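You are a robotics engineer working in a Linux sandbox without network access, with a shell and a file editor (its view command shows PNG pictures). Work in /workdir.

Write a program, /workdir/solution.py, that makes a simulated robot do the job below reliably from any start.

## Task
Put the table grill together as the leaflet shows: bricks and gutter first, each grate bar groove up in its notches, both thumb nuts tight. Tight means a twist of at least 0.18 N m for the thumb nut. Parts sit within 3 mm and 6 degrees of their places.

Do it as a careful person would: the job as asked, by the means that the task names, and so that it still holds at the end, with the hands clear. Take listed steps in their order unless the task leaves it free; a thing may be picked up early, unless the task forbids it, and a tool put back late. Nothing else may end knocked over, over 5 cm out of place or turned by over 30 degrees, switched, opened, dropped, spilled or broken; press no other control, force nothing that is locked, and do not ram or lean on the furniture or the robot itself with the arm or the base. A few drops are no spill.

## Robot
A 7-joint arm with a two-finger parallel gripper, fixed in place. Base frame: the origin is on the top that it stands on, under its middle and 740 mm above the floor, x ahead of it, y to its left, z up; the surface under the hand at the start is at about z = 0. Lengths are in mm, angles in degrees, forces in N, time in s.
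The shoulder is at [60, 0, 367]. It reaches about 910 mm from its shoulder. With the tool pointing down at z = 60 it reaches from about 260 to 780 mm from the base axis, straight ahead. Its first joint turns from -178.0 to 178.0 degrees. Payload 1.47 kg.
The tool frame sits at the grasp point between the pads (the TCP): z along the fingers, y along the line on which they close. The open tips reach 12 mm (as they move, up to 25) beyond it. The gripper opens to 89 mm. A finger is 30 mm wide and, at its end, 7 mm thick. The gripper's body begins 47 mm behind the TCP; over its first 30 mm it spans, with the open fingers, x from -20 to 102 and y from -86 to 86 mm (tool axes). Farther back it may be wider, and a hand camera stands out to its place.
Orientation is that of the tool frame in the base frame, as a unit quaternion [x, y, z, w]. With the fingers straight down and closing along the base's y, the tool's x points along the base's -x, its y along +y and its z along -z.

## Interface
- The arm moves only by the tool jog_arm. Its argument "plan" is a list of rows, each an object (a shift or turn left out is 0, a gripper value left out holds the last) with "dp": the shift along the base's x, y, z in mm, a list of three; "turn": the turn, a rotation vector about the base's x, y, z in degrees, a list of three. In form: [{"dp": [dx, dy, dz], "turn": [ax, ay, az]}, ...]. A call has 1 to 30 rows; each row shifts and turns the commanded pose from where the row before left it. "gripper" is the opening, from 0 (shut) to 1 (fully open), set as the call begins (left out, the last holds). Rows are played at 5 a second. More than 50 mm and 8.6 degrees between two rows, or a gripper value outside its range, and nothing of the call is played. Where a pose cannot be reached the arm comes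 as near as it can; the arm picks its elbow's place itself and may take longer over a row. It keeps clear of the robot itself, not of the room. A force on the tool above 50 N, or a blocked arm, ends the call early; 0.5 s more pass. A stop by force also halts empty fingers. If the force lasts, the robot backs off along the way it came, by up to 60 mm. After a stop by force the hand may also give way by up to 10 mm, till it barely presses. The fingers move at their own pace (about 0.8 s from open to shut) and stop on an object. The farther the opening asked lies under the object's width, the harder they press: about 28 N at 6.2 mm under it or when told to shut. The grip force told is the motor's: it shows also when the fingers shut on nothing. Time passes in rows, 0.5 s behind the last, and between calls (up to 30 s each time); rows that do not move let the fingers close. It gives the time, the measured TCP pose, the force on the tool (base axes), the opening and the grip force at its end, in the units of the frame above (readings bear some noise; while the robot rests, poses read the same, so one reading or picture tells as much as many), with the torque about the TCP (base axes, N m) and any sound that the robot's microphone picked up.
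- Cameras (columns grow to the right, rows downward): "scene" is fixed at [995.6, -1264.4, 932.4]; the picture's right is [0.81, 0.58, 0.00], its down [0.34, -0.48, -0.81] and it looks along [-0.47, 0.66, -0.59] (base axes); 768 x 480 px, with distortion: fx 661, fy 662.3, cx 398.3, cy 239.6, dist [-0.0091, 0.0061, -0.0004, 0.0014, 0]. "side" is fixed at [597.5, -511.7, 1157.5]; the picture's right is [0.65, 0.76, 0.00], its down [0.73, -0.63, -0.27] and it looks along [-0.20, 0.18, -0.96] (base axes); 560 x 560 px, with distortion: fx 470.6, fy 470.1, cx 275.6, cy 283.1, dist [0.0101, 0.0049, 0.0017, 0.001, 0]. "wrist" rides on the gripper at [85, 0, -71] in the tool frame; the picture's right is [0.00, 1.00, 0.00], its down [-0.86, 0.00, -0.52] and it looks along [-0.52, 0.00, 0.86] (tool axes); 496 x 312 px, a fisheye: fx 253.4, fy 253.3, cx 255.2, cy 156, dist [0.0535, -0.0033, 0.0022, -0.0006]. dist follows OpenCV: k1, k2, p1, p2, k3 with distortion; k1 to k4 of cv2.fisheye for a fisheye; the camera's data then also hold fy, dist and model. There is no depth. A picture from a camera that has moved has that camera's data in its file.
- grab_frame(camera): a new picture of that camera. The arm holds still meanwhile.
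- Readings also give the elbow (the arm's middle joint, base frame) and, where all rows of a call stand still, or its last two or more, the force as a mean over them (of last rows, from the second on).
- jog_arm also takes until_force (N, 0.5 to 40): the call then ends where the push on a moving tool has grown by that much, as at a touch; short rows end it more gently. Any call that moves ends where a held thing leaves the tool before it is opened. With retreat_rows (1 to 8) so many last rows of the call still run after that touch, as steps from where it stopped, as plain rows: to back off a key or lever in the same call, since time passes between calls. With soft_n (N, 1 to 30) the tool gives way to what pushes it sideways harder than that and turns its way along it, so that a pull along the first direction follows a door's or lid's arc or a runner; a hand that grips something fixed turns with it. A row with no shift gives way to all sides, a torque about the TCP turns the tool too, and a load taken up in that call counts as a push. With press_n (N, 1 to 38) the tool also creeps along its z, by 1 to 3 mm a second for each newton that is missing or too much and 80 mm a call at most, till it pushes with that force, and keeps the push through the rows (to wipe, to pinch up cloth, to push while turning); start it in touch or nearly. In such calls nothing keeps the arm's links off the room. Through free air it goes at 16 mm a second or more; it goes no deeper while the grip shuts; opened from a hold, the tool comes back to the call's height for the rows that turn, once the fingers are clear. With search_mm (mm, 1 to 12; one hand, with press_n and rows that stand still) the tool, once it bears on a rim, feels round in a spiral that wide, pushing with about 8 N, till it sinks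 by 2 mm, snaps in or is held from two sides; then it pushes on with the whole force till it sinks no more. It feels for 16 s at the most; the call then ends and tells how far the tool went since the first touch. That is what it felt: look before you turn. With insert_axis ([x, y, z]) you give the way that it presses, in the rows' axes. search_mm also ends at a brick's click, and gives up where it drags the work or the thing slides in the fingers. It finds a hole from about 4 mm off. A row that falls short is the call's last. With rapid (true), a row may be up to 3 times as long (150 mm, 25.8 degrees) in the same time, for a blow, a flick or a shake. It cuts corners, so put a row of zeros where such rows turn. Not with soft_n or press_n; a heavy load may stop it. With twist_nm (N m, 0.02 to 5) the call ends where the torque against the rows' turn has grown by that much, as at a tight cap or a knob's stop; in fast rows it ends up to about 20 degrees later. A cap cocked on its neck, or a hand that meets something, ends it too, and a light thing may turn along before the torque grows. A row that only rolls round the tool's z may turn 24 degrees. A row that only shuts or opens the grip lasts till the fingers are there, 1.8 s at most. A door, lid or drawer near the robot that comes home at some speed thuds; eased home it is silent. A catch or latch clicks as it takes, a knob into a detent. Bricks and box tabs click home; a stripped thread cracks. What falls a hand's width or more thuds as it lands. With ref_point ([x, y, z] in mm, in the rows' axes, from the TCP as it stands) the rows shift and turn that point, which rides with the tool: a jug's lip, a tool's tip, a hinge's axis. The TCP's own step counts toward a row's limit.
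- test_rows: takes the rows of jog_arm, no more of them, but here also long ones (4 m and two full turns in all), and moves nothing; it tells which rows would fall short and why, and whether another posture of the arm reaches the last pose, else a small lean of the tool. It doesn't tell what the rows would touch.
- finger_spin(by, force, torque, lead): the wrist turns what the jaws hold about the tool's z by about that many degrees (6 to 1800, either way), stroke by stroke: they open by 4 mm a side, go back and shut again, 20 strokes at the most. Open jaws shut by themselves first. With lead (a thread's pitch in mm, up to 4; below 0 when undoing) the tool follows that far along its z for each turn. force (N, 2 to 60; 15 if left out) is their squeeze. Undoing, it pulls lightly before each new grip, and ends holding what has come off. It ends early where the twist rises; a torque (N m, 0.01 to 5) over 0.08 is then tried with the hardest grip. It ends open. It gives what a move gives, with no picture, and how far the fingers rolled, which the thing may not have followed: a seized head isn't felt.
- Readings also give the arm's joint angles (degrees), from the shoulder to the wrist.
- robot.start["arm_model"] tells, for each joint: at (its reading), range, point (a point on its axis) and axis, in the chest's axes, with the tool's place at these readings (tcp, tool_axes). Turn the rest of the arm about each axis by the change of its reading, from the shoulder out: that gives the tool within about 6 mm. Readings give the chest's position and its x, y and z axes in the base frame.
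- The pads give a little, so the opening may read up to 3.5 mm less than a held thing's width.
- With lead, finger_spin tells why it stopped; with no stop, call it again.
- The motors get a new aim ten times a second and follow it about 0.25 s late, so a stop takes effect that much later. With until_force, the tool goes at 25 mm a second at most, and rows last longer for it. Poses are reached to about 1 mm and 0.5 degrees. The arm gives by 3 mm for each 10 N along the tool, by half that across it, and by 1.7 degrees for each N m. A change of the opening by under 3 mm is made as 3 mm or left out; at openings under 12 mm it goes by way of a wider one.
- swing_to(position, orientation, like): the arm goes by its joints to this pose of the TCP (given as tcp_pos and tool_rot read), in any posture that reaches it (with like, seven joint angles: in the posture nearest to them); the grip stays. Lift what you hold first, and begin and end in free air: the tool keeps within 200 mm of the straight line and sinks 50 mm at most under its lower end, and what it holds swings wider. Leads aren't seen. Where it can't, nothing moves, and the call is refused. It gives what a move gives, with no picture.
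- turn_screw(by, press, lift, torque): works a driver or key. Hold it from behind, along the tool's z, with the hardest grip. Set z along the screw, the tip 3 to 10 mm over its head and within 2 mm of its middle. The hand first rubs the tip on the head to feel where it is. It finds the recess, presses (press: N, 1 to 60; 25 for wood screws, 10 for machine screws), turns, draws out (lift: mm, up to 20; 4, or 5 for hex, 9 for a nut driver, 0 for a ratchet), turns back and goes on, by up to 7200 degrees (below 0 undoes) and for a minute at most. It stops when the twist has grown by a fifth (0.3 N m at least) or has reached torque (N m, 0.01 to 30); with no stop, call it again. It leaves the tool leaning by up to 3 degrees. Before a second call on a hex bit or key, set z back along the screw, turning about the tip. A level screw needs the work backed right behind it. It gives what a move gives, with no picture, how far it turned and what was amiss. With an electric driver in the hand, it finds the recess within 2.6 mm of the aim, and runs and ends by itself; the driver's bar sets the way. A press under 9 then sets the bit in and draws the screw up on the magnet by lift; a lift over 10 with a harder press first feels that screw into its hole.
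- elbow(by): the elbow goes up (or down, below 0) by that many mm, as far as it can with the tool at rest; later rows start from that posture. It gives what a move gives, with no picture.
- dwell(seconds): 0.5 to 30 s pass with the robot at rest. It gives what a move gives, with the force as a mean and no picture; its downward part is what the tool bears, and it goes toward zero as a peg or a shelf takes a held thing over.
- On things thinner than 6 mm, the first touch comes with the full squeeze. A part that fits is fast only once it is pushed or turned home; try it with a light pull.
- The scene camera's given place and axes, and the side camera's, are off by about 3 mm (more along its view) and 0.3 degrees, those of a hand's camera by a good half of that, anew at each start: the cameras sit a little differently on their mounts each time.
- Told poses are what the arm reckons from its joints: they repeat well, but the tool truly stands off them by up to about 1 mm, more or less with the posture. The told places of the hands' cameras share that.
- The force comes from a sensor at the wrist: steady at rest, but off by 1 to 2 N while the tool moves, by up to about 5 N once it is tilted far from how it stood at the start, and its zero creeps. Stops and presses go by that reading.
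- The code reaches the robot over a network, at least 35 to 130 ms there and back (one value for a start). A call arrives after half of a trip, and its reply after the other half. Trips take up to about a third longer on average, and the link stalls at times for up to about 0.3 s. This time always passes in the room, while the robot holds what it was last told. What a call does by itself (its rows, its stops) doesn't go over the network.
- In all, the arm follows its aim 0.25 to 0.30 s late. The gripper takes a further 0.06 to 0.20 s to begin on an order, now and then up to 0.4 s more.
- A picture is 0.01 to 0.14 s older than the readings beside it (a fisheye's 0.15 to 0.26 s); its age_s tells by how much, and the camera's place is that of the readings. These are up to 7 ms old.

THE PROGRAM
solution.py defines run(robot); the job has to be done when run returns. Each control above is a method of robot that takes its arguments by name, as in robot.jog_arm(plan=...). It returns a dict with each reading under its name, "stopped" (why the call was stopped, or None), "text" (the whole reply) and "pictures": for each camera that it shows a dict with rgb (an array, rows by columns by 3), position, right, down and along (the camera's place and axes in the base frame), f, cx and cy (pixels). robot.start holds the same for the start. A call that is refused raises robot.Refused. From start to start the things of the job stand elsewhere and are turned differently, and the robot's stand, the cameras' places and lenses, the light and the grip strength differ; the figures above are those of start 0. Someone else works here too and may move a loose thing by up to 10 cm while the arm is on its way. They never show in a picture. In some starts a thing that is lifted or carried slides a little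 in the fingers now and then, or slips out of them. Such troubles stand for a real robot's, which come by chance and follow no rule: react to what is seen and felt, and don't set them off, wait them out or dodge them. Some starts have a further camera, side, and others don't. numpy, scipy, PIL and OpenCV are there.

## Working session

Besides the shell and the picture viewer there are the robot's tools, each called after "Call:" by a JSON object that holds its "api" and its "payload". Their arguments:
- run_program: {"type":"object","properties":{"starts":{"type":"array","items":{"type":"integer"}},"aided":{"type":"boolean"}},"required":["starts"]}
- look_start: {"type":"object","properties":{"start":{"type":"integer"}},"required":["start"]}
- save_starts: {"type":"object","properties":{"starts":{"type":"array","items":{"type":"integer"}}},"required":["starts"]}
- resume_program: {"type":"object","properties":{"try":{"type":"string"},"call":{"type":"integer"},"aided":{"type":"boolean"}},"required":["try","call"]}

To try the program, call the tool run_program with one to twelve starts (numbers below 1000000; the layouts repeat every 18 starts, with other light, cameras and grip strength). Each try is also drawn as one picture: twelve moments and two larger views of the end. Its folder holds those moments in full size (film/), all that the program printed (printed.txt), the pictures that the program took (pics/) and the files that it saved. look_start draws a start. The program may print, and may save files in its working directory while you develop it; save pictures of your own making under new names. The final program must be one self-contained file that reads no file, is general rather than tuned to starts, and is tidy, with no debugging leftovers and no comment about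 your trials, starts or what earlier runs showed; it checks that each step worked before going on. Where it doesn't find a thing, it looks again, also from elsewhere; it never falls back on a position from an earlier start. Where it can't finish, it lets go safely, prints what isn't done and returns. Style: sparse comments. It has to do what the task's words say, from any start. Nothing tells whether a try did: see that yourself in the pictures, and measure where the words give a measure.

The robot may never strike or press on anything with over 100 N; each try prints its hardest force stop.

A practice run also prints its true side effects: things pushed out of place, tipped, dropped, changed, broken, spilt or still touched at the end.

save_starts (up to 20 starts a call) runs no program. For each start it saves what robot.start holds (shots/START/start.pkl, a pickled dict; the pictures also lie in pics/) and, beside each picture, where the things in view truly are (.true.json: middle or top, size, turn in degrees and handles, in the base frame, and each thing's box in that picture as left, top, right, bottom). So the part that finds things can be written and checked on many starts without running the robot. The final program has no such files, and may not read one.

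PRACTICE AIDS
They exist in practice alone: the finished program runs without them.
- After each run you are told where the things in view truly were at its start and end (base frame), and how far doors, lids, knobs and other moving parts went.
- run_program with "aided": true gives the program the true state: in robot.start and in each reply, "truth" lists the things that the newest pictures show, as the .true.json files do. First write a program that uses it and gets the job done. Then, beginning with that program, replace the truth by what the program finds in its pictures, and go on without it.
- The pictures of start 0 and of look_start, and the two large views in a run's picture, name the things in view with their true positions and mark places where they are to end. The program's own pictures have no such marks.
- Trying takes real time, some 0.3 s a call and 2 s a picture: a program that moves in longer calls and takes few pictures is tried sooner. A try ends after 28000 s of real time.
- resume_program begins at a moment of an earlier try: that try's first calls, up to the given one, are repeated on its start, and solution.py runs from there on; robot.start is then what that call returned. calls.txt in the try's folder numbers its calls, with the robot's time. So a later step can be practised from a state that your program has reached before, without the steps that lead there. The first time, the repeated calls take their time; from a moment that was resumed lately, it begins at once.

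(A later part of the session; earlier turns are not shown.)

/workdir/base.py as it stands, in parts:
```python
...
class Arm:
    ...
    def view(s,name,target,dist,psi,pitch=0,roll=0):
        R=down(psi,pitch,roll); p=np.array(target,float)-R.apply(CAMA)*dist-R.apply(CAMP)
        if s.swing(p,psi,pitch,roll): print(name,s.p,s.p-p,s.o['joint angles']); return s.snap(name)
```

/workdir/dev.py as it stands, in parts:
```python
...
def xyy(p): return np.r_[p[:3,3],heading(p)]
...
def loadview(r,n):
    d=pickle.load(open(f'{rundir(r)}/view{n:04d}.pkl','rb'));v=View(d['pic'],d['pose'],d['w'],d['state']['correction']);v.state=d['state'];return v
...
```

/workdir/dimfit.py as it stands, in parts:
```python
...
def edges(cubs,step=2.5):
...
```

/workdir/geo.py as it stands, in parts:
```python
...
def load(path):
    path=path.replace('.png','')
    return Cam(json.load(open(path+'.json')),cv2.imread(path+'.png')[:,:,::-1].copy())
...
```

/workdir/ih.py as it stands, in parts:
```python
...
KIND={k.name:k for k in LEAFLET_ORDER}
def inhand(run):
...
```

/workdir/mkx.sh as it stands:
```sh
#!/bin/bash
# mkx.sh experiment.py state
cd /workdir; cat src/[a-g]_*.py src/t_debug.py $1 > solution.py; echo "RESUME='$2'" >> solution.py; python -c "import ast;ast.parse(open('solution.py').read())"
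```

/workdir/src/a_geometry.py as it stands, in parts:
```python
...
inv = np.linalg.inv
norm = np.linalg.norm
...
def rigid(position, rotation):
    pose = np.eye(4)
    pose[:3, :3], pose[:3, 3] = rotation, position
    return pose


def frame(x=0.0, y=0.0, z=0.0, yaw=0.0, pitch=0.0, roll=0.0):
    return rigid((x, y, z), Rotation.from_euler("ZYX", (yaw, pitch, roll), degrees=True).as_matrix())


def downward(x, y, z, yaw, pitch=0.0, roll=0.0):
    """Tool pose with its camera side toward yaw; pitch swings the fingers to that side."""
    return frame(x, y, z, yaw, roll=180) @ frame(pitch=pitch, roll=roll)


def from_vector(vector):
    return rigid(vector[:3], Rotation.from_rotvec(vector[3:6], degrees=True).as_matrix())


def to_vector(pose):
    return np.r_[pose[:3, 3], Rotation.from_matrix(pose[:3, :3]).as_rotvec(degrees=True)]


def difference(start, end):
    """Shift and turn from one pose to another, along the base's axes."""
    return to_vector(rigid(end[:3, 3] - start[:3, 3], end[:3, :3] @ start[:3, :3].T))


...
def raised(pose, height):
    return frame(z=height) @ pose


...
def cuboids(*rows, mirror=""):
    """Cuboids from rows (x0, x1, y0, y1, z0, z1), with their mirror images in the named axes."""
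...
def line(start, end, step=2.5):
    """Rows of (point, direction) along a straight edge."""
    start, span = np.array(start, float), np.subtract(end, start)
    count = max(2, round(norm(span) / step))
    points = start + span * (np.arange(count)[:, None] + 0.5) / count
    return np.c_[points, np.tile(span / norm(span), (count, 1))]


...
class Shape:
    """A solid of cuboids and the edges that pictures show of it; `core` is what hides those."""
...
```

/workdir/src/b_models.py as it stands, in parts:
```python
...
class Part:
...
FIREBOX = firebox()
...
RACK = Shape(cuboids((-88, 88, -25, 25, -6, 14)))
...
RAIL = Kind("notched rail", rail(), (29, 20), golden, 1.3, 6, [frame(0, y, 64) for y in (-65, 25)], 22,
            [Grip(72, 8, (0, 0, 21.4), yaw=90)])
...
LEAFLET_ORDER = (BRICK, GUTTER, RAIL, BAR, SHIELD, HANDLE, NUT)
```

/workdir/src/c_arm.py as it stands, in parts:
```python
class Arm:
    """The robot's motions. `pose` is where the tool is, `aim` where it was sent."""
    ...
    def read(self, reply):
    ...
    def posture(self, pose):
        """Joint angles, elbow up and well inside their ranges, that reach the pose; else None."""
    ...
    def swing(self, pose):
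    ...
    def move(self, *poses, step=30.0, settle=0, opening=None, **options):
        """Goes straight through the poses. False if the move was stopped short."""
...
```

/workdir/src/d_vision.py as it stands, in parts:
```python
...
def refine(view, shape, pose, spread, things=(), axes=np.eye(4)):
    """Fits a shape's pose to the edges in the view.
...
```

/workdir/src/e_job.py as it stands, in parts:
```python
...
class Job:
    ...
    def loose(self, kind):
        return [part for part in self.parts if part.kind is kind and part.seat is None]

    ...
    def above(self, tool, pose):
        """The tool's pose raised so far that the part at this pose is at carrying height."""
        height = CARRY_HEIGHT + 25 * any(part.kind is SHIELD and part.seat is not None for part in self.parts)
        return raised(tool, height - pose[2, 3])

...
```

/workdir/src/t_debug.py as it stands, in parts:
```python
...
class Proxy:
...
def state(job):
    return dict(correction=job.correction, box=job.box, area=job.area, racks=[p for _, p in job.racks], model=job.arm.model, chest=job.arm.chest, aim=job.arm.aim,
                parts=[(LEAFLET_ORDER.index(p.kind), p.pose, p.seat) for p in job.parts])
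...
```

```bash
cd /workdir; cat dev.py ih.py sm.py seg.py; ls runs; ls runs/020_start4 | head -30
```

```text
import pickle,glob,json,time,sys
SCORES=[]
for f in sorted(glob.glob('/workdir/src/[a-g]_*.py')): exec(compile(open(f).read().replace('        best[(np.abs(apply','        SCORES.append(best.max()); best[(np.abs(apply'),f,'exec'))
np.set_printoptions(precision=2,suppress=True,linewidth=200)
def survey(s,corr=np.eye(4)):
    return {d['name']:View(d['pic'],d['pose'],d['w'],corr) for d in pickle.load(open(glob.glob(f'/workdir/runs/00[89]_start{s}/survey.pkl')[0],'rb'))}
def truth(s):
    T={}
    for c in('scene','side'):
        try: t=json.load(open(f'/workdir/shots/{s}/pics/000_{c}.true.json'))['things']
        except FileNotFoundError: continue
        for x in t: T[(x['name'],tuple(x['centre']))]=x['yaw']
    return T
def xyy(p): return np.r_[p[:3,3],heading(p)]
def draw(view,items,s=2,things=()):
    im=cv2.resize(np.ascontiguousarray(view.image[:,:,::-1]).astype('u1'),None,fx=s,fy=s,interpolation=cv2.INTER_CUBIC)
    for k,(shape,pose) in enumerate(items):
        P=apply(pose,shape.edges[:,:3]);P=P[view.shows(P,[*items,*things])]
        for p in view.project(P): cv2.circle(im,tuple(np.round(p*s+(s-1)/2).astype(int)),0,[(0,255,0),(0,0,255),(255,0,255)][k%3],-1)
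    return im
def sheet(ims,cols,out='/workdir/v/a.png'):
    ims=list(ims)
    while len(ims)%cols: ims.append(0*ims[0])
    cv2.imwrite(out,np.vstack([np.hstack(ims[i:i+cols]) for i in range(0,len(ims),cols)]))
def rundir(r): return glob.glob(f'/workdir/runs/{r}*')[0] if not r.startswith('/') else r
def loadview(r,n):
    d=pickle.load(open(f'{rundir(r)}/view{n:04d}.pkl','rb'));v=View(d['pic'],d['pose'],d['w'],d['state']['correction']);v.state=d['state'];return v
def fits(r,n):
    f=open(f'{rundir(r)}/fits.pkl','rb');o=[]
    try:
        while 1:
            x=pickle.load(f)
            if x[0]==n:o.append(x[1:])
    except EOFError: return o
SH={k.name:k.shape for k in LEAFLET_ORDER};SH['box']=FIREBOX
def show(r,ns,cols=2,s=2,marks=True):
    ims=[]
    for n in ns:
        v=loadview(r,n);im=draw(v,[(SH[k],q) for k,p,q in fits(r,n)] if marks else [],s);cv2.putText(im,f'{r} {n}',(4,16),0,0.5,(0,255,255),1);ims.append(im)
    sheet(ims,cols)
def rectify(v,F,ax,val,xr,yr,res=0.2,g=0.6,grid=5):
    i,j={'z':(0,1),'u':(1,2),'v':(0,2)}[ax];k=3-i-j
    X,Y=np.meshgrid(np.arange(*xr,res),np.arange(yr[1],yr[0],-res));P=np.zeros(X.shape+(3,));P[...,i]=X;P[...,j]=Y;P[...,k]=val
    im=v.sample(v.image,v.project(apply(F,P)),cv2.INTER_CUBIC);im=np.ascontiguousarray((255*(np.clip(im,0,255)/255)**g).astype('u1')[:,:,::-1])
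    for x in range(-300,300,grid):
        for y in range(-300,300,grid):
            p=(int(round((x-xr[0])/res)),int(round((yr[1]-y)/res)));cv2.circle(im,p,0,(0,0,255),-1)
            if y==0 and x%(2*grid)==0: cv2.putText(im,str(x),(p[0]-10,im.shape[0]-3),0,0.4,(0,255,255),1)
            if x==0: cv2.putText(im,str(y),(0,p[1]+4),0,0.4,(0,255,255),1)
    return im
if __name__=='__main__': show(sys.argv[1],[int(x) for x in sys.argv[3:]],2 if sys.argv[2]!='s' else 3,2 if sys.argv[2]!='s' else 1,sys.argv[2]=='m')
exec(open('/workdir/dev.py').read().split("if __name__")[0])
import os
KIND={k.name:k for k in LEAFLET_ORDER}
def inhand(run):
    out=[]
    for d in sorted(glob.glob(f'/workdir/runs/{run}*')):
        L=open(d+'/log.txt').read().split('\n');first=False;grip=None
        for l in L:
            if l.startswith('  plan'): name=l[7:].split(' grip')[0];grip=KIND[name].grips[int(l.split('grip ')[1].split()[0])];first=True;holding=False
            if l.startswith('    #') and grip: holding=float(l.split(' w=')[1].split()[0].split('/')[1])>10 and float(l.split(' w=')[1].split('/')[0])>1
            if l.startswith('  LOOK') and grip and holding:
                n=int(l.split()[1]);D=pickle.load(open(f'{d}/view{n:04d}.pkl','rb'));held=inv(grip.pose);t=None
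                cz={'grate bar':5.5}.get(name,KIND[name].shape.bounds[0,2].mean())
                for x in D['truth'] or ():
                    if x['name']==name and norm(apply(inv(D['pose']@held),x['centre'])-(0,0,cz))<15: t=np.r_[apply(inv(D['pose']@held),x['centre'])-(0,0,cz),x['tilt']]
                out.append((d,n,name,held,t,first,cz));first=False
    return out
if __name__=='__main__':
    D=inhand('020');ims=[]
    for name,pick in(('grate bar',[('start10',223),('start10',249)]),('wind shield',[('start4',352),('start9',300)]),('fat gutter',[('start4',90)])):
        for s,n in pick:
            v=loadview('020_'+s,n);ims.append(cv2.resize(v.image[:,196:316,::-1].astype('u1'),None,fx=3,fy=3,interpolation=cv2.INTER_CUBIC))
    sheet(ims,5);print(len(D))
import sys,re,glob
# compact table: one line per insertion attempt
for d in sorted(glob.glob(f'/workdir/runs/{sys.argv[1]}*'),key=lambda x:int(x.split('start')[1])):
    L=open(d+'/log.txt').read().split('\n');out=[];n=0
    for l in L:
        if 'until_force\': 3' in l: n+=1
        if l.startswith('DONE'): out.append(l.split()[2 if l.split()[2]!='call' else 1][:3]+(f'x{n}' if n>1 else ''));n=0
    snd=[l.split()[0]+l[l.find('sound'):][:30] for l in L if 'sound' in l]
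    print(d.split('/')[-1],' '.join(out),'| open',n,snd,[l for l in L if l.startswith('PREP')][0].split(']')[1])
import sys,re,glob
# seg.py run_start kindword [index]: the insertion part of the log for one part
L=open(glob.glob(f'/workdir/runs/{sys.argv[1]}')[0]+'/log.txt').read().split('\n');segs=[[]]
for l in L:
    if l.startswith('PREP'): segs=[[]];continue
    segs[-1].append(l)
    if l.startswith('DONE'): segs.append([])
segs=[s for s in segs if any(l.startswith('  plan') and sys.argv[2] in l for l in s)]
for i in [int(x) for x in sys.argv[3:]] or range(len(segs)):
    for l in segs[i]:
        l=re.sub(r" joints allow.*","",l)
        if l.startswith('    #') and not("until_force': 3" in l or "0.0}" in l or 'stopped' in l or 'search' in l or 'spin' in l or 'sound' in l): continue
        if l.startswith('  File') or l.startswith('    ') and not l.startswith('    #') or 'aim error' in l and 0: continue
        l=re.sub(r"t=\S+ jog_arm \d+ ","",l);l=re.sub(r"aim error.*","",l);l=re.sub(r"stopped in row \d+: the force on.*","STOP",l)
        print(re.sub(r' +',' ',l)[:150],end='\n' if 'LOOK' not in l else '')
002_start0
003_start0
004_start0
005_start0
005_start3
006_start0
007_start0
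008_start0
008_start1
008_start2
008_start3
008_start4
008_start5
008_start6
008_start7
008_start8
009_start10
009_start11
009_start12
009_start13
009_start14
009_start15
009_start16
009_start17
009_start9
010_start0
011_start0
012_start0
013_start0
014_start0
015_start0
016_start0
017_start0
018_start0
019_start0
020_start1
020_start10
020_start11
020_start12
020_start2
020_start3
020_start4
020_start5
020_start6
020_start7
020_start8
020_start9
calls.txt
film
film.png
fits.pkl
log.txt
pics
printed.txt
solution.py
state0024.pkl
state0042.pkl
state0060.pkl
state0078.pkl
state0126.pkl
state0144.pkl
state0174.pkl
state0192.pkl
state0210.pkl
state0228.pkl
state0246.pkl
state0268.pkl
state0290.pkl
state0312.pkl
state0334.pkl
view0003.pkl
view0006.pkl
view0009.pkl
view0012.pkl
view0015.pkl
view0018.pkl
view0021.pkl
```

View /workdir/start0/pics/000_scene.png

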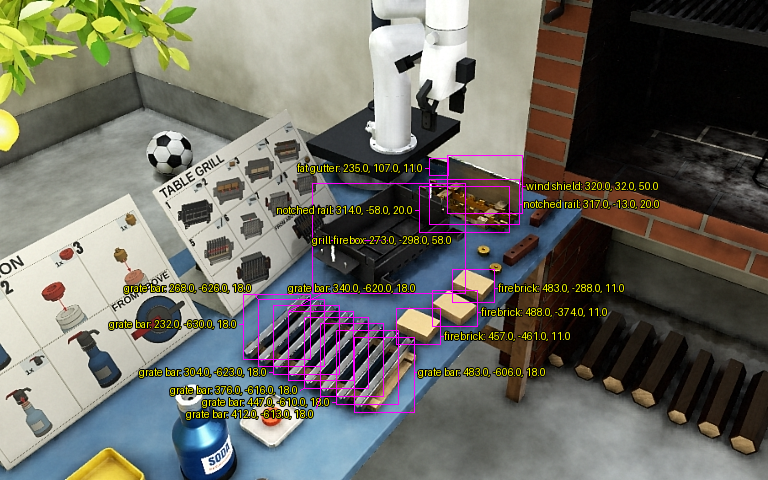

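View /workdir/v/a.png

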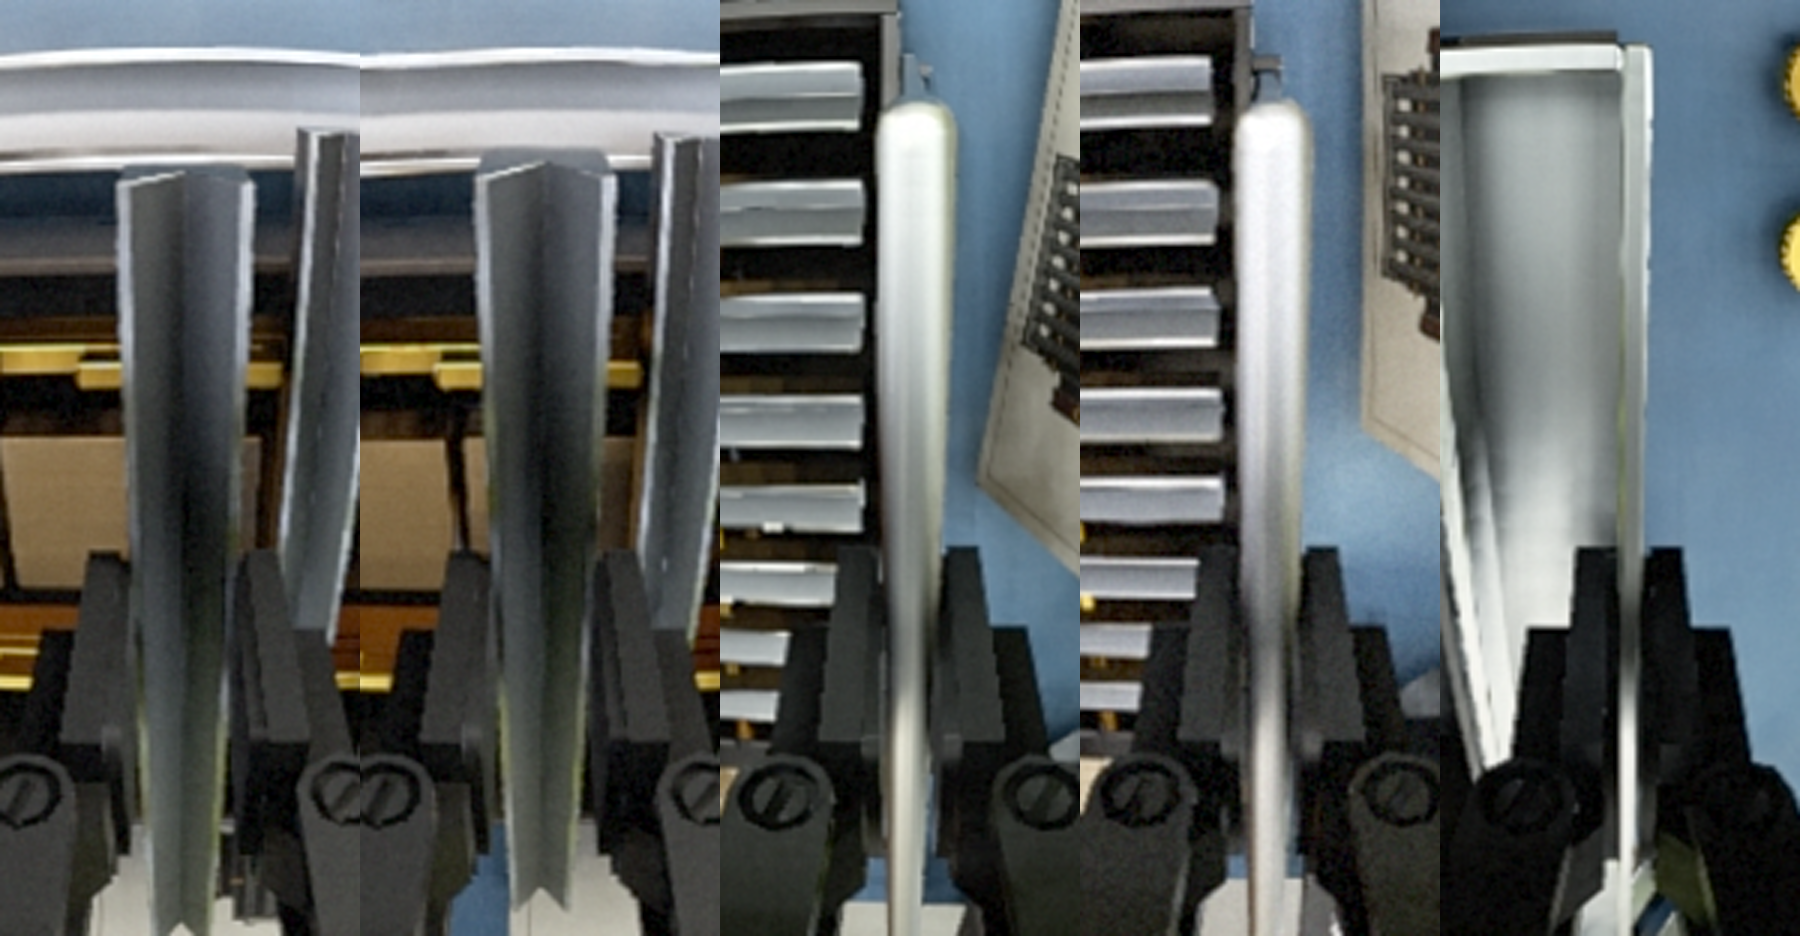

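```bash
cd /workdir; cat > t.py <<'E'
exec(open('/workdir/ih.py').read().split("if __name__=='__main__':\n    D=")[0])
D=inhand('020')
for d,n,name,held,t,first,cz in D:
    if first: print(d[-7:],n,name[-6:],None if t is None else t.round(1),end=' | ') if (t is None or t[3]>0.9 or abs(t[2])>1.5) else None
import collections
print()
print(collections.Counter((d[-7:]) for d,n,name,held,t,first,cz in D if first))
D0=pickle.load(open('runs/020_start10/view0249.pkl','rb'));print(D0['truth'])
E
python t.py
```

```text
start10 165 te bar [ 0.4  0.1 -0.6  1. ] | start10 249 te bar [ 1.9 -0.6 -4.7  4. ] | _start2 274 te bar [ 0.7 -0.5 -1.6  0. ] | _start2 358 handle None | _start4 72 ebrick [ 0.3 -0.8 -2.1  1. ] | _start4 90 gutter [ 1.1  0.8 -1.2  5. ] | _start4 186 te bar [0.7 0.3 2.1 0. ] | _start4 204 te bar [ 0.6 -0.1  1.5  1. ] | _start4 346 shield [ 0.7 -1.3  0.2  1. ] | _start5 175 d rail [ 0.4  0.5 -0.4  1. ] | _start5 393 handle None | _start5 411 handle None | _start5 429 mb nut None | _start5 450 mb nut None | _start6 54 ebrick [ 0.5  0.2 -3.   0. ] | _start8 90 gutter [-1.7  0.1 -2.2  2. ] | _start9 174 te bar [1.  0.3 0.6 1. ] | _start9 246 te bar [0.3 0.2 0.5 1. ] | 
Counter({'_start5': 19, '_start2': 16, '_start4': 15, '_start9': 15, 'start10': 11, 'start11': 5, '_start3': 5, '_start1': 4, '_start6': 4, '_start8': 4})
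[{'name': 'grill firebox', 'centre': [330.0, -292.0, 58.0], 'size': [356.0, 226.0, 116.0], 'yaw': 89.0, 'tilt': 0, 'foot_top_z': [0.0, 116.0]}, {'name': 'firebrick', 'centre': [310.0, -293.0, 40.0], 'size': [74.0, 54.0, 22.0], 'yaw': -91.0, 'tilt': 0, 'foot_top_z': [29.0, 51.0]}, {'name': 'firebrick', 'centre': [309.0, -371.0, 40.0], 'size': [74.0, 54.0, 22.0], 'yaw': 89.0, 'tilt': 0, 'foot_top_z': [29.0, 51.0]}, {'name': 'firebrick', 'centre': [311.0, -214.0, 40.0], 'size': [74.0, 54.0, 22.0], 'yaw': -91.0, 'tilt': 0, 'foot_top_z': [29.0, 51.0]}, {'name': 'fat gutter', 'centre': [426.0, -294.0, 57.0], 'size': [240.0, 26.0, 22.0], 'yaw': -91.0, 'tilt': 0, 'foot_top_z': [46.0, 68.0]}, {'name': 'notched rail', 'centre': [375.0, -293.0, 79.0], 'size': [270.0, 6.0, 29.0], 'yaw': 89.0, 'tilt': 0, 'foot_top_z': [64.0, 93.0]}, {'name': 'notched rail', 'centre': [284.0, -292.0, 79.0], 'size': [270.0, 6.0, 29.0], 'yaw': 89.0, 'tilt': 0, 'foot_top_z': [64.0, 93.0]}, {'name': 'wind shield', 'centre': [311.0, 31.0, 50.0], 'size': [220.0, 8.0, 88.0], 'yaw': 175.0, 'tilt': 1, 'foot_top_z': [6.0, 94.0]}, {'name': 'grate bar', 'centre': [327.0, -398.0, 90.0], 'size': [16.0, 190.0, 21.0], 'yaw': 89.0, 'tilt': 0, 'foot_top_z': [79.0, 100.0]}, {'name': 'grate bar', 'centre': [327.0, -367.0, 90.0], 'size': [16.0, 190.0, 21.0], 'yaw': 89.0, 'tilt': 0, 'foot_top_z': [79.0, 100.0]}, {'name': 'grate bar', 'centre': [328.0, -307.0, 90.0], 'size': [16.0, 190.0, 21.0], 'yaw': 89.0, 'tilt': 0, 'foot_top_z': [79.0, 100.0]}, {'name': 'grate bar', 'centre': [329.0, -337.0, 90.0], 'size': [16.0, 190.0, 21.0], 'yaw': -91.0, 'tilt': 0, 'foot_top_z': [79.0, 100.0]}, {'name': 'grate bar', 'centre': [331.0, -278.0, 131.0], 'size': [16.0, 190.0, 21.0], 'yaw': -91.0, 'tilt': 4, 'foot_top_z': [114.0, 148.0]},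 {'name': 'grate bar', 'centre': [267.0, -619.0, 18.0], 'size': [16.0, 190.0, 21.0], 'yaw': 174.0, 'tilt': 0, 'foot_top_z': [7.0, 28.0]}, {'name': 'grate bar', 'centre': [231.0, -615.0, 18.0], 'size': [16.0, 190.0, 21.0], 'yaw': 174.0, 'tilt': 0, 'foot_top_z': [7.0, 28.0]}, {'name': 'grate bar', 'centre': [195.0, -612.0, 18.0], 'size': [16.0, 190.0, 21.0], 'yaw': 174.0, 'tilt': 0, 'foot_top_z': [7.0, 28.0]}]
```

```bash
cd /workdir; cat > src/x1.py <<'E'
def run(robot):
    robot=Proxy(robot); arm=Arm(robot)
    def e(tag,goal): print(tag,difference(goal,arm.pose),'F',arm.force)
    for x,y,psi in((200,-290,-90),(400,-300,90)):
        g=downward(x,y,200,psi)
        arm.swing(raised(g,30)); e('swing',raised(g,30)); arm.move(settle=2); e('settle',raised(g,30))
        arm.move(g); e('down',g)
        for i in range(3):
            arm.move(from_vector(np.r_[0,0,0,difference(arm.pose,g)[3:]])[:, :]@rigid((0,0,0),arm.aim[:3,:3])+rigid(arm.aim[:3,3]+difference(arm.pose,g)[:3],np.zeros((3,3)))-np.diag([0,0,0,1]),settle=1); e(' corr',g)
        for i in range(4):
            arm.move(raised(arm.aim,-4),step=0.8,until_force=1.0); g=raised(g,-4); e('  slow '+str(arm.stopped)[:20],g)
        for d in((0.5,0,0),(0,0.5,0),(-1,0,0),(0,-1,0),(0,0,2.5),(0,0,-4)):
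            arm.move(frame(*d)@arm.aim,step=0.8,until_force=1.0); g=frame(*d)@g; e(f'  nudge {d} '+str(arm.stopped)[:20],g)
E
./mkx.sh src/x1.py ''; grep -h "left the" runs/020_start7/*.txt | head -3 | cut -c1-300
```

```text
    #39 t=72.2 jog_arm 5 {} p=[474.4, -453.8, 60.7] w=22.0/1.9 F=[0.2, 0.5, 0.0] M=[-0.06, 0.02, -0.01] stopped in row 1: the held thing left the too joints allow a turn about the tool's z of=[70.0, -340.0] stopped in row 1=the held thing left the tool; the commanded pose is now the measured one
```

Call:
{"api": "run_program", "payload": {"starts": [0]}}

```text
start 0: the program ran to its end; ended at 42 s after 32 calls; force stops 0; side effects: none; picture: runs/021_start0/film.png
truly, at the start (base frame, mm): grill firebox middle [273.0, -298.0, 58.0], turned 85.0 degrees; firebrick middle [457.0, -461.0, 11.0], turned -177.0 degrees; firebrick middle [488.0, -374.0, 11.0], turned 174.0 degrees; firebrick middle [483.0, -288.0, 11.0], turned -179.0 degrees; fat gutter middle [235.0, 107.0, 11.0], turned -177.0 degrees; notched rail middle [314.0, -58.0, 20.0], turned 176.0 degrees; notched rail middle [317.0, -13.0, 20.0], turned 176.0 degrees; wind shield middle [320.0, 32.0, 50.0], turned 176.0 degrees; grate bar middle [483.0, -606.0, 18.0], turned -175.0 degrees; grate bar middle [447.0, -610.0, 18.0], turned -175.0 degrees; grate bar middle [412.0, -613.0, 18.0], turned -175.0 degrees; grate bar middle [376.0, -616.0, 18.0], turned -175.0 degrees; grate bar middle [340.0, -620.0, 18.0], turned -175.0 degrees; grate bar middle [304.0, -623.0, 18.0], turned -175.0 degrees; grate bar middle [268.0, -626.0, 18.0], turned -175.0 degrees; grate bar middle [232.0, -630.0, 18.0], turned -175.0 degrees
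truly, at the end (base frame, mm): grill firebox middle [273.0, -298.0, 58.0], turned 85.0 degrees; firebrick middle [457.0, -461.0, 11.0], turned -177.0 degrees; firebrick middle [488.0, -374.0, 11.0], turned 174.0 degrees; firebrick middle [483.0, -288.0, 11.0], turned -179.0 degrees; fat gutter middle [235.0, 107.0, 11.0], turned -177.0 degrees; notched rail middle [314.0, -58.0, 20.0], turned 176.0 degrees; notched rail middle [317.0, -13.0, 20.0], turned 176.0 degrees; wind shield middle [320.0, 32.0, 50.0], turned 176.0 degrees; grate bar middle [483.0, -606.0, 18.0], turned -175.0 degrees; grate bar middle [447.0, -610.0, 18.0], turned -175.0 degrees; grate bar middle [412.0, -613.0, 18.0], turned -175.0 degrees; grate bar middle [376.0, -616.0, 18.0], turned -175.0 degrees; grate bar middle [340.0, -620.0, 18.0], turned -175.0 degrees; grate bar middle [304.0, -623.0, 18.0], turned -175.0 degrees; grate bar middle [268.0, -626.0, 18.0], turned -175.0 degrees; grate bar middle [232.0, -630.0, 18.0], turned -175.0 degrees
swing [-0.8   0.2  -0.2   0.08 -0.24 -0.  ] F [-0.1 -0.2 -0.1]
settle [-0.5   0.1  -0.1   0.08 -0.08 -0.  ] F [-0.4  0.  -0.2]
down [ 0.5  -0.3   0.1   0.08 -0.08 -0.  ] F [-0.1  0.1  0. ]
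 corr [-0.3   0.4   0.1   0.08 -0.08 -0.  ] F [-0.2  0.   0. ]
 corr [-0.2   0.4   0.   -0.16  0.32 -0.  ] F [-0.2 -0.1 -0.1]
 corr [ 0.3  -0.6   0.3   0.08 -0.24 -0.  ] F [-0.3  0.  -0.1]
  slow None [ 0.4  -0.5  -0.4   0.08 -0.08 -0.  ] F [-0.1  0.   0. ]
  slow None [ 0.   -0.1   0.2   0.08 -0.08 -0.  ] F [ 0.1 -0.1 -0.1]
  slow None [ 0.1  -0.1  -0.2   0.08 -0.08 -0.  ] F [0.  0.1 0.2]
  slow None [ 0.3  -0.2  -0.4   0.08 -0.08 -0.  ] F [0.  0.1 0. ]
  nudge (0.5, 0, 0) None [-0.1  -0.3  -0.2   0.08 -0.24 -0.  ] F [0.2 0.  0. ]
  nudge (0, 0.5, 0) None [-0.2  -0.8  -0.2   0.08 -0.08 -0.  ] F [ 0.   0.2 -0.1]
  nudge (-1, 0, 0) None [ 0.2  -0.1  -0.4   0.08 -0.24 -0.  ] F [0.3 0.1 0.2]
  nudge (0, -1, 0) None [ 0.   -0.6  -0.3   0.08 -0.08 -0.16] F [0.  0.2 0.2]
  nudge (0, 0, 2.5) None [ 0.   -0.3  -0.9   0.08 -0.08 -0.  ] F [0.  0.2 0.2]
  nudge (0, 0, -4) None [-0.1  -0.5  -0.7   0.08 -0.08 -0.  ] F [-0.3 -0.1 -0.1]
swing [ 0.3   0.2   0.3   0.    0.16 -0.08] F [ 0.  -0.1 -0.1]
settle [ 0.1   0.    0.3   0.    0.16 -0.16] F [0.1 0.  0. ]
down [ 0.4  -0.3   0.3   0.    0.16 -0.08] F [ 0.   0.  -0.1]
 corr [-0.7   0.8  -0.2   0.    0.16 -0.16] F [-0.2  0.2  0.1]
 corr [-0.1  -0.3   0.   -0.16 -0.49  0.32] F [-0.2 -0.3  0. ]
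 corr [ 0.1  -0.4   0.1   0.    0.16 -0.16] F [-0.2  0.  -0.2]
  slow None [ 0.1  -0.6   0.3   0.    0.16 -0.16] F [0.  0.1 0. ]
  slow None [-0.1  -0.3  -0.9   0.    0.16 -0.16] F [-0.1  0.1  0.3]
  slow None [ 0.8   0.3   0.1   0.    0.16 -0.16] F [-0.2 -0.1  0.1]
  slow None [-0.3  -0.5  -0.3   0.    0.16 -0.16] F [-0.2  0.  -0.1]
  nudge (0.5, 0, 0) None [ 0.2  -0.1  -0.3   0.    0.16 -0.16] F [-0.3 -0.1  0.1]
  nudge (0, 0.5, 0) None [ 0.2  -0.7  -0.3   0.    0.16 -0.16] F [-0.2  0.1  0.1]
  nudge (-1, 0, 0) None [ 0.7   0.4  -0.2   0.    0.16 -0.16] F [-0.2 -0.1 -0.1]
  nudge (0, -1, 0) None [ 0.3   0.1  -0.2   0.    0.16 -0.16] F [-0.3 -0.1 -0.1]
  nudge (0, 0, 2.5) None [ 0.3  -0.1   0.    0.    0.16 -0.16] F [-0.5  0.3 -0.1]
  nudge (0, 0, -4) None [ 0.4  -0.3  -0.4   0.    0.16 -0.16] F [-0.2  0.1  0.1]
```

```bash
cd /workdir; cat > t.py <<'E'
exec(open('/workdir/dev.py').read().split("if __name__")[0])
def loadjob(path):
    s=pickle.load(open(path,'rb'));job=Job.__new__(Job);arm=job.arm=Arm.__new__(Arm);arm.model,arm.chest=s['model'],s['chest'];arm.aim=arm.pose=s['aim'];arm.joints=arm.posture(s['aim'])
    job.correction, job.box, job.area, job.racks = s['correction'], s['box'], s['area'], [(RACK, p) for p in s['racks']]
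    job.parts = [Part(LEAFLET_ORDER[k], p, None if q is None else min(LEAFLET_ORDER[k].seats, key=lambda x: norm(x - q))) for k, p, q in s['parts']]
    return job
for s in (1,11):
    f=sorted(glob.glob(f'runs/020_start{s}/state*.pkl'))[-1];job=loadjob(f);print(f,xyy(job.box),job.arm.model['range'].tolist())
    for p in job.loose(RAIL):
        for t in (0,180):
            tool=p.pose@frame(yaw=t)@RAIL.grips[0].pose
            print(xyy(tool),job.arm.posture(tool),job.arm.posture(job.above(tool,p.pose)))
    for seat in RAIL.seats:
        for t in (0,180):
            tool=job.box@seat@frame(yaw=t)@RAIL.grips[0].pose
            print('seat',xyy(tool),job.arm.posture(tool),job.arm.posture(job.above(tool,job.box@seat)))
E
python t.py
```

```text
runs/020_start1/state0142.pkl [ 267.25 -324.22    0.04   91.75] [[-175.0, 175.0], [-116.0, 118.0], [-175.0, 175.0], [-3.0, 181.0], [-175.0, 175.0], [-95.0, 178.0], [-175.0, 175.0]]
[278.64 -25.05  45.42  78.17] [ -6.54  12.34  -0.   175.49   0.01  -7.82 -84.73] None
[ 278.64  -25.05   45.42 -101.83] [ -6.54  12.34  -0.   175.5    0.01  -7.82  95.27] None
[268.77 -69.1   45.42  78.05] [-18.32  12.33  -0.   175.52   0.01  -7.84 -96.38] None
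[ 268.77  -69.1    45.42 -101.95] [-18.32  12.33  -0.   175.53   0.01  -7.85  83.62] None
seat [ 332.22 -322.14  103.46 -178.25] [-49.8   17.01  -0.   139.09  -0.09  23.88 128.53] [-49.8    6.56  -0.   138.45  -0.06  34.96 128.5 ]
seat [ 332.22 -322.14  103.46    1.75] [-49.8   17.01  -0.   139.09  -0.09  23.88 -51.47] [-49.8    6.56  -0.   138.45  -0.06  34.96 -51.5 ]
seat [ 242.26 -324.89  103.46 -178.25] [-60.71  10.7   -0.   149.25  -0.08  20.02 117.61] [-60.71  -1.48  -0.   148.51  -0.05  32.93 117.59]
seat [ 242.26 -324.89  103.46    1.75] [-60.71  10.7   -0.   149.25  -0.08  20.02 -62.39] [-60.71  -1.48  -0.   148.51  -0.05  32.93 -62.42]
runs/020_start11/state0120.pkl [ 227.95 -362.59    0.05   86.87] [[-175.0, 175.0], [-116.0, 118.0], [-175.0, 175.0], [-3.0, 181.0], [-175.0, 175.0], [-95.0, 178.0], [-175.0, 175.0]]
[266.6  -73.33  45.42  95.82] [ -19.61   12.35    0.01  175.62   -0.04   -7.97 -115.37] None
[266.6  -73.33  45.42 -84.18] [-19.57  12.35   0.01 175.63  -0.04  -7.97  64.66] None
seat [ 292.84 -366.17  103.48  176.87] [-57.55  18.61   0.   136.43   0.06  24.97 125.52] [-57.55   8.53   0.   135.82   0.04  35.67 125.54]
seat [ 292.84 -366.17  103.48   -3.13] [-57.56  18.6    0.   136.45   0.06  24.96 -54.49] [-57.57   8.51   0.   135.84   0.04  35.66 -54.47]
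seat [ 202.98 -361.26  103.47  176.87] [-68.41  12.81   0.   145.92   0.06  21.29 114.67] [-68.41   1.26   0.   145.22   0.04  33.54 114.69]
seat [ 202.98 -361.26  103.47   -3.13] [-68.42  12.8    0.   145.94   0.06  21.29 -65.35] [-68.43   1.25   0.   145.24   0.04  33.53 -65.33]
```

```bash
cd /workdir; cat > t.py <<'E'
exec(open('/workdir/ih.py').read().split("if __name__=='__main__':\n    D=")[0])
import collections,copy
D=inhand('020')
RIM=copy.copy(FIREBOX);RIM.edges=FIREBOX.edges[FIREBOX.edges[:,2]>40]
R=collections.defaultdict(list)
for d,n,name,held,t,first,cz in D:
    if not first: continue
    v=loadview(d,n);box=pickle.load(open(sorted(glob.glob(d+'/state*'))[0],'rb'))['box']
    things=[(LEAFLET_ORDER[k].shape,p) for k,p,q in v.state['parts'] if q is not None]+[(KIND[name].shape,v.tool@held)]
    p,sh=refine(v,RIM,box,(.5,.5,0,0,0,.2),things);c=to_vector(inv(box)@p)
    R[name].append((d[-2:],c[[0,1,5]],sh))
for k,r in R.items():
    print(k);print('  '+' '.join(f"{a}:{c[0]:.1f},{c[1]:.1f},{c[2]:.2f}({sh:.2f})" for a,c,sh in r))
E
python t.py
```

```text
firebrick
  t1:0.1,0.4,0.01(0.92) t1:-0.0,0.3,0.05(0.88) t1:-0.0,0.4,-0.08(0.92) 10:0.2,-0.0,-0.03(0.95) 10:-0.3,-0.3,0.00(0.87) 10:-0.3,0.1,-0.02(0.93) 11:0.1,0.0,0.01(0.91) 11:-0.3,0.0,-0.04(0.91) 11:0.1,0.1,0.00(0.92) t2:0.4,0.0,-0.01(0.95) t2:0.1,0.4,0.00(0.91) t2:0.0,-0.2,-0.05(0.91) t3:0.3,0.2,0.03(0.93) t3:-0.3,0.0,-0.01(0.93) t3:0.2,0.2,0.00(0.96) t4:-0.1,-0.1,-0.00(0.91) t4:-0.2,0.2,0.02(0.93) t4:0.2,0.4,-0.04(0.93) t5:0.7,0.3,0.17(0.80) t5:-0.4,-0.3,0.01(0.91) t5:0.1,0.5,0.06(0.87) t6:0.1,0.4,0.05(0.94) t6:0.0,-0.1,0.04(0.94) t6:0.4,0.2,0.02(0.93) t8:0.3,-0.1,-0.09(0.83) t8:0.2,0.1,0.05(0.85) t8:0.2,0.1,-0.09(0.89) t9:-0.2,0.1,-0.05(0.93) t9:-0.1,-0.3,0.01(0.92) t9:0.3,0.2,-0.05(0.94)
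fat gutter
  t1:0.1,0.2,-0.07(0.77) 10:-0.2,0.1,0.04(0.75) 11:-0.6,0.4,0.04(0.83) t2:-0.4,-0.2,0.03(0.83) t3:0.2,0.2,0.00(0.88) t4:-0.0,-0.1,0.03(0.74) t5:-0.4,0.2,0.05(0.85) t6:0.5,0.6,-0.05(0.85) t8:-0.2,0.5,-0.15(0.72) t9:0.6,-0.1,-0.00(0.86)
notched rail
  10:-0.2,0.4,0.02(0.88) 10:0.1,0.2,-0.01(0.90) 11:-0.1,-0.2,0.06(0.95) t2:-0.1,0.3,0.02(0.86) t2:0.2,0.1,-0.00(0.90) t3:-1.1,0.2,0.03(0.81) t4:0.4,0.3,-0.05(0.84) t4:-0.3,0.1,-0.00(0.86) t5:-0.4,0.4,0.04(0.83) t5:-0.4,0.3,0.02(0.84) t9:0.6,-0.4,0.11(0.88) t9:0.2,-0.2,0.06(0.79)
grate bar
  10:0.2,0.3,0.04(0.94) 10:-0.1,0.4,-0.01(0.90) 10:-0.0,0.3,-0.02(0.89) 10:-0.2,0.3,-0.00(0.88) 10:-0.1,0.5,-0.03(0.87) t2:0.1,-0.1,-0.02(0.89) t2:0.2,0.3,-0.03(0.89) t2:0.2,0.1,-0.01(0.85) t2:0.4,0.2,0.02(0.90) t2:0.1,0.3,-0.01(0.88) t2:-0.1,0.3,-0.03(0.84) t2:0.3,0.1,0.05(0.86) t2:-0.2,0.1,-0.02(0.85) t4:0.2,0.0,-0.01(0.91) t4:-0.1,0.2,0.01(0.90) t4:0.2,0.3,-0.01(0.91) t4:0.1,0.3,-0.05(0.79) t4:-0.1,0.3,-0.03(0.84) t4:-0.1,-0.0,-0.01(0.84) t4:0.2,0.1,-0.01(0.87) t4:0.0,0.4,0.01(0.88) t5:0.3,-0.7,0.07(0.93) t5:0.3,-0.6,0.04(0.93) t5:-0.2,0.6,0.02(0.84) t5:-0.0,-0.3,0.04(0.86) t5:-0.2,0.5,0.08(0.85) t5:0.0,-0.3,0.03(0.86) t5:-0.3,0.7,0.08(0.80) t5:0.3,-0.3,0.02(0.82) t9:0.1,-0.0,-0.04(0.85) t9:-0.0,0.1,-0.05(0.88) t9:-0.2,0.1,-0.00(0.86) t9:0.1,0.0,0.03(0.87) t9:-0.2,0.4,0.02(0.83) t9:-0.3,0.4,-0.03(0.85) t9:0.1,-0.2,0.05(0.85) t9:-0.2,0.5,0.02(0.84)
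wind shield
  t2:0.3,0.2,0.11(0.72) t4:-0.3,0.2,0.12(0.86) t5:0.1,0.3,0.00(0.83) t9:-0.4,0.2,0.01(0.87)
handle
  t2:0.3,0.0,-0.02(0.76) t5:0.6,-0.7,0.07(0.80) t5:-0.4,0.2,-0.02(0.88)
thumb nut
  t5:0.5,-0.0,0.07(0.81) t5:0.1,0.8,0.04(0.89)
```

```bash
cd /workdir; cat > t.py <<'E'
exec(open('/workdir/ih.py').read().split("if __name__=='__main__':\n    D=")[0])
import collections,copy
D=inhand('020')
def scan(view, shape, pose, reach, things=(), axes=np.eye(4), pw=1):
    traces = view.traces(shape, pose, things, 24)
    grid = np.array(list(itertools.product(*(np.arange(-r, r + 0.1, 0.5) for r in reach))))
    jacobian, strength = traces.jacobian(pose @ axes), np.sqrt(norm(traces.slope, axis=2))
    merit = sum(norm(gain*reach)**pw * np.interp(grid @ gain, traces.offsets, row) for gain, row in zip(jacobian, strength))
    merit0 = merit[(np.abs(grid[:,1:])<0.1).all(1)]
    k=merit.argmax()
    return grid[k], merit[k]/merit0.max(), grid[(np.abs(grid[:,1:])<0.1).all(1)][merit0.argmax()]
def bar2():
    solid = cuboids((-95, 95, -8, 8, 0, 16), (-41, 41, -3, 3, -5, 0))
    core = cuboids((-95, 95, -8, 8, 0, 8), (-95, 95, 7, 8, 8, 16), mirror="y")
    rims=[line((-95,y,16),(95,y,16),4) for y in (-8,8)]
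    grooves = [line((x, 0, 9), (x, y, 16), 1) for x in (-95, 95) for y in (-6.2, 6.2)]
    return Shape(solid, np.vstack([*rims, *grooves]), core)
for kname in sys.argv[1:]:
  for d,n,name,held,t,first,cz in D:
    if kname not in name or not first: continue
    v=loadview(d,n);shape=bar2() if 'bar' in name else KIND[name].shape
    g,ratio,g0=scan(v,shape,v.tool@held,(3,0,6,0,6,0),axes=inv(held))
    p,sh=refine(v,shape,v.tool@from_vector(g)@held,(1,0.3,1,0.4,1,0.4),axes=inv(held))
    print(d[-2:],n,name[-3:],'T',None if t is None else t.round(1),'x0',g0[0],'scan',g[[0,2,4]],'%.2f'%ratio,'ref',to_vector(inv(v.tool)@p@inv(held))[[0,2,4]].round(1),'%.2f'%sh)
E
python t.py bar gutter shield
```

```text
10 165 bar T [ 0.4  0.1 -0.6  1. ] x0 0.0 scan [-0.5 -1.5  1. ] 1.04 ref [-0.4 -1.   0.7] 1.00
10 183 bar T [-1.3 -0.6 -0.2  0. ] x0 0.5 scan [ 2.  -5.  -4.5] 1.07 ref [ 2.4 -4.6 -4.9] 0.91
10 201 bar T [-0.  -0.  -0.8  0. ] x0 -0.5 scan [ 3.   4.  -5.5] 1.09 ref [ 3.6  4.1 -5.4] 0.84
10 223 bar T [-1.  -0.6 -0.7  0. ] x0 0.5 scan [ 1.5  1.5 -6. ] 1.20 ref [ 2.   2.1 -6.4] 0.87
10 249 bar T [ 1.9 -0.6 -4.7  4. ] x0 2.5 scan [-1. -1.  4.] 1.12 ref [-1.   1.   4.8] 0.90
t2 184 bar T [ 0.3  0.2 -0.6  0. ] x0 -1.0 scan [ 1.  -4.  -1.5] 1.02 ref [ 1.  -3.9 -1.6] 1.00
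t2 202 bar T [ 0.5  0.3 -0.1  0. ] x0 -0.5 scan [ 3.  -4.5 -4.5] 1.08 ref [ 2.9 -4.3 -4.3] 0.96
t2 220 bar T [ 0.7 -0.2 -0.8  0. ] x0 2.5 scan [ 3.  -1.5 -2.5] 1.19 ref [ 3.2 -1.6 -2.5] 0.92
t2 238 bar T [0.3 0.1 0.3 0. ] x0 0.0 scan [ 0.5 -1.5 -1. ] 1.03 ref [ 0.4 -1.3 -1. ] 0.98
t2 256 bar T [ 0.7 -0.3 -0.4  0. ] x0 1.5 scan [ 3.  -4.5 -4.5] 1.10 ref [ 3.3 -4.3 -4.6] 0.98
t2 274 bar T [ 0.7 -0.5 -1.6  0. ] x0 2.0 scan [ 3. -2. -3.] 1.09 ref [ 3.2 -1.9 -3.1] 0.98
t2 292 bar T [ 0.3  0.2 -0.5  0. ] x0 0.5 scan [ 1.  -2.5 -1. ] 1.01 ref [ 0.9 -2.  -1.3] 1.00
t2 310 bar T [ 0.  -0.5 -0.7  0. ] x0 1.5 scan [ 3.  -4.5 -4. ] 1.11 ref [ 3.3 -4.2 -4.1] 0.96
t4 186 bar T [0.7 0.3 2.1 0. ] x0 0.5 scan [ 0.  -0.5  0.5] 1.01 ref [-0.  -0.7  0.7] 0.98
t4 204 bar T [ 0.6 -0.1  1.5  1. ] x0 0.0 scan [-1. -1.  1.] 1.05 ref [-1.1 -0.8  1. ] 0.95
t4 222 bar T [ 0.3 -0.3  0.8  0. ] x0 -0.5 scan [-2.5  1.   2.5] 1.03 ref [-2.3  1.1  2.3] 0.92
t4 240 bar T [0.3 0.6 1.  0. ] x0 1.5 scan [ 3.  -4.  -4.5] 1.10 ref [ 3.3 -4.  -4.4] 0.92
t4 262 bar T [0.1 0.2 0.5 0. ] x0 2.0 scan [ 3.  -3.5 -3.5] 1.15 ref [ 3.2 -2.9 -3.8] 0.96
t4 284 bar T [-0.5  0.1  0.8  0. ] x0 1.5 scan [ 3.  -5.5 -5. ] 1.17 ref [ 3.4 -5.1 -5.2] 0.96
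t4 306 bar T [0.6 0.2 0.4 0. ] x0 2.0 scan [ 3.  -4.5 -3. ] 1.13 ref [ 3.3 -3.9 -3.4] 0.94
t4 328 bar T [-0.8 -0.1  0.1  0. ] x0 1.5 scan [ 3.  -5.  -4.5] 1.15 ref [ 3.4 -4.4 -4.8] 0.96
t5 199 bar T [ 1.4  0.3 -0.2  0. ] x0 -1.0 scan [-3. -2.  6.] 1.08 ref [-3.1 -1.3  5.3] 0.71
t5 217 bar T [ 0.3 -0.4  0.4  0. ] x0 -0.5 scan [ 1.5 -6.  -1.5] 1.03 ref [ 1.4 -5.8 -1.6] 1.00
t5 235 bar T [-0.1  0.2 -0.3  0. ] x0 1.5 scan [ 2.5  1.  -6. ] 1.23 ref [ 3.1  1.6 -6. ] 0.85
t5 253 bar T [ 1.1  0.1 -0.4  0. ] x0 0.0 scan [ 1.  -2.5 -2.5] 1.07 ref [ 0.9 -2.7 -2.3] 1.00
t5 271 bar T [ 0.1  0.  -0.4  0. ] x0 1.5 scan [ 2.5  2.  -5.5] 1.10 ref [ 3.   2.6 -5.6] 0.94
t5 293 bar T [-0.2 -0.4 -0.1  0. ] x0 -0.5 scan [ 0.  -1.5 -1.5] 1.00 ref [-0.1 -1.8 -1.2] 0.98
t5 311 bar T [ 0.8  0.1 -0.4  0. ] x0 1.0 scan [ 2.5 -2.  -5. ] 1.15 ref [ 2.8 -2.8 -4.3] 0.96
t5 333 bar T [ 0.9  0.4 -0.2  0. ] x0 0.5 scan [ 0.   5.5 -1. ] 1.11 ref [-0.1  5.9 -1.2] 1.00
t9 156 bar T [ 1.  -0.  -0.8  0. ] x0 2.0 scan [ 3.  3. -6.] 1.15 ref [ 3.7  3.5 -6.1] 0.86
t9 174 bar T [1.  0.3 0.6 1. ] x0 2.0 scan [ 3.   1.5 -6. ] 1.15 ref [ 3.6  2.  -6.1] 0.88
t9 192 bar T [-1.   0.2 -0.5  0. ] x0 2.5 scan [ 3.   3.  -5.5] 1.30 ref [ 3.6  3.6 -5.6] 0.94
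t9 210 bar T [ 0.1 -0.6 -0.4  0. ] x0 -0.5 scan [ 0.5 -3.5 -2.5] 1.03 ref [ 0.4 -3.  -2.8] 0.98
t9 228 bar T [ 0.1  0.1 -0.6  0. ] x0 2.0 scan [ 2.5  3.5 -5.5] 1.21 ref [ 3.1  3.7 -5.5] 0.98
t9 246 bar T [0.3 0.2 0.5 1. ] x0 2.0 scan [ 3.   2.5 -6. ] 1.32 ref [ 3.6  2.8 -6. ] 0.92
t9 264 bar T [-0.9  0.2 -0.3  0. ] x0 -1.5 scan [-1.  -2.  -0.5] 1.08 ref [-1.1 -1.6 -0.8] 0.98
t9 282 bar T [ 0.4 -0.2  0.5  0. ] x0 2.0 scan [ 3.   1.5 -6. ] 1.14 ref [ 3.6  2.  -6. ] 0.92
t1 136 ter T [-0.4 -0.3 -0.1  0. ] x0 -1.0 scan [-0.5 -0.5 -1.5] 1.16 ref [-0.8 -0.4 -0.8] 1.00
10 105 ter T [-0.5  0.1 -0.7  0. ] x0 -1.0 scan [-0.5  0.5 -2. ] 1.69 ref [-0.7  1.  -1.7] 1.00
11 96 ter T [0.6 0.3 0.4 0. ] x0 0.0 scan [0. 0. 0.] 1.00 ref [ 0.1  0.7 -0.2] 0.89
t2 112 ter T [-0.4 -0.6  0.   0. ] x0 -1.0 scan [-1.   1.5  0.5] 1.16 ref [-1.1  1.   0.3] 0.99
t3 103 ter T [-0.2  0.2  0.4  0. ] x0 0.0 scan [-0.5  1.5  1. ] 1.10 ref [-0.4  1.5  0.3] 1.00
t4 90 ter T [ 1.1  0.8 -1.2  5. ] x0 0.0 scan [ 0.  -0.5  0.5] 1.17 ref [ 0.3  0.9 -0.7] 1.00
t5 121 ter T [ 0.8 -0.3  0.3  0. ] x0 0.0 scan [ 0.   3.  -0.5] 2.16 ref [-0.4  2.4  0.9] 0.92
t6 90 ter T [ 0.2 -0.2 -0.1  0. ] x0 0.0 scan [ 0.  -1.  -0.5] 1.06 ref [-0.1 -0.1 -0.8] 0.99
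t8 90 ter T [-1.7  0.1 -2.2  2. ] x0 -2.5 scan [-2.  -1.5 -1. ] 1.06 ref [-2.  -0.7 -1.1] 0.88
t9 96 ter T [-0.6 -0.1  0.1  0. ] x0 -0.5 scan [-0.5 -1.   0. ] 1.08 ref [-0.3  0.3 -0.3] 0.99
t2 328 eld T [ 0.4 -0.4 -0.4  0. ] x0 -0.5 scan [ 0. -1. -4.] 1.05 ref [-0.  -1.2 -3.7] 0.96
t4 346 eld T [ 0.7 -1.3  0.2  1. ] x0 0.0 scan [ 0.5 -2.  -2.5] 1.05 ref [ 0.4 -1.3 -3.1] 0.91
t5 351 eld T [ 0.4 -0.6  0.3  0. ] x0 -0.5 scan [ 0.   2.  -4.5] 1.14 ref [ 0.2  2.7 -5. ] 0.87
t9 300 eld T [0.6 0.2 0.1 0. ] x0 0.0 scan [ 0.  4. -6.] 1.13 ref [ 0.3  4.4 -6.3] 0.87
```

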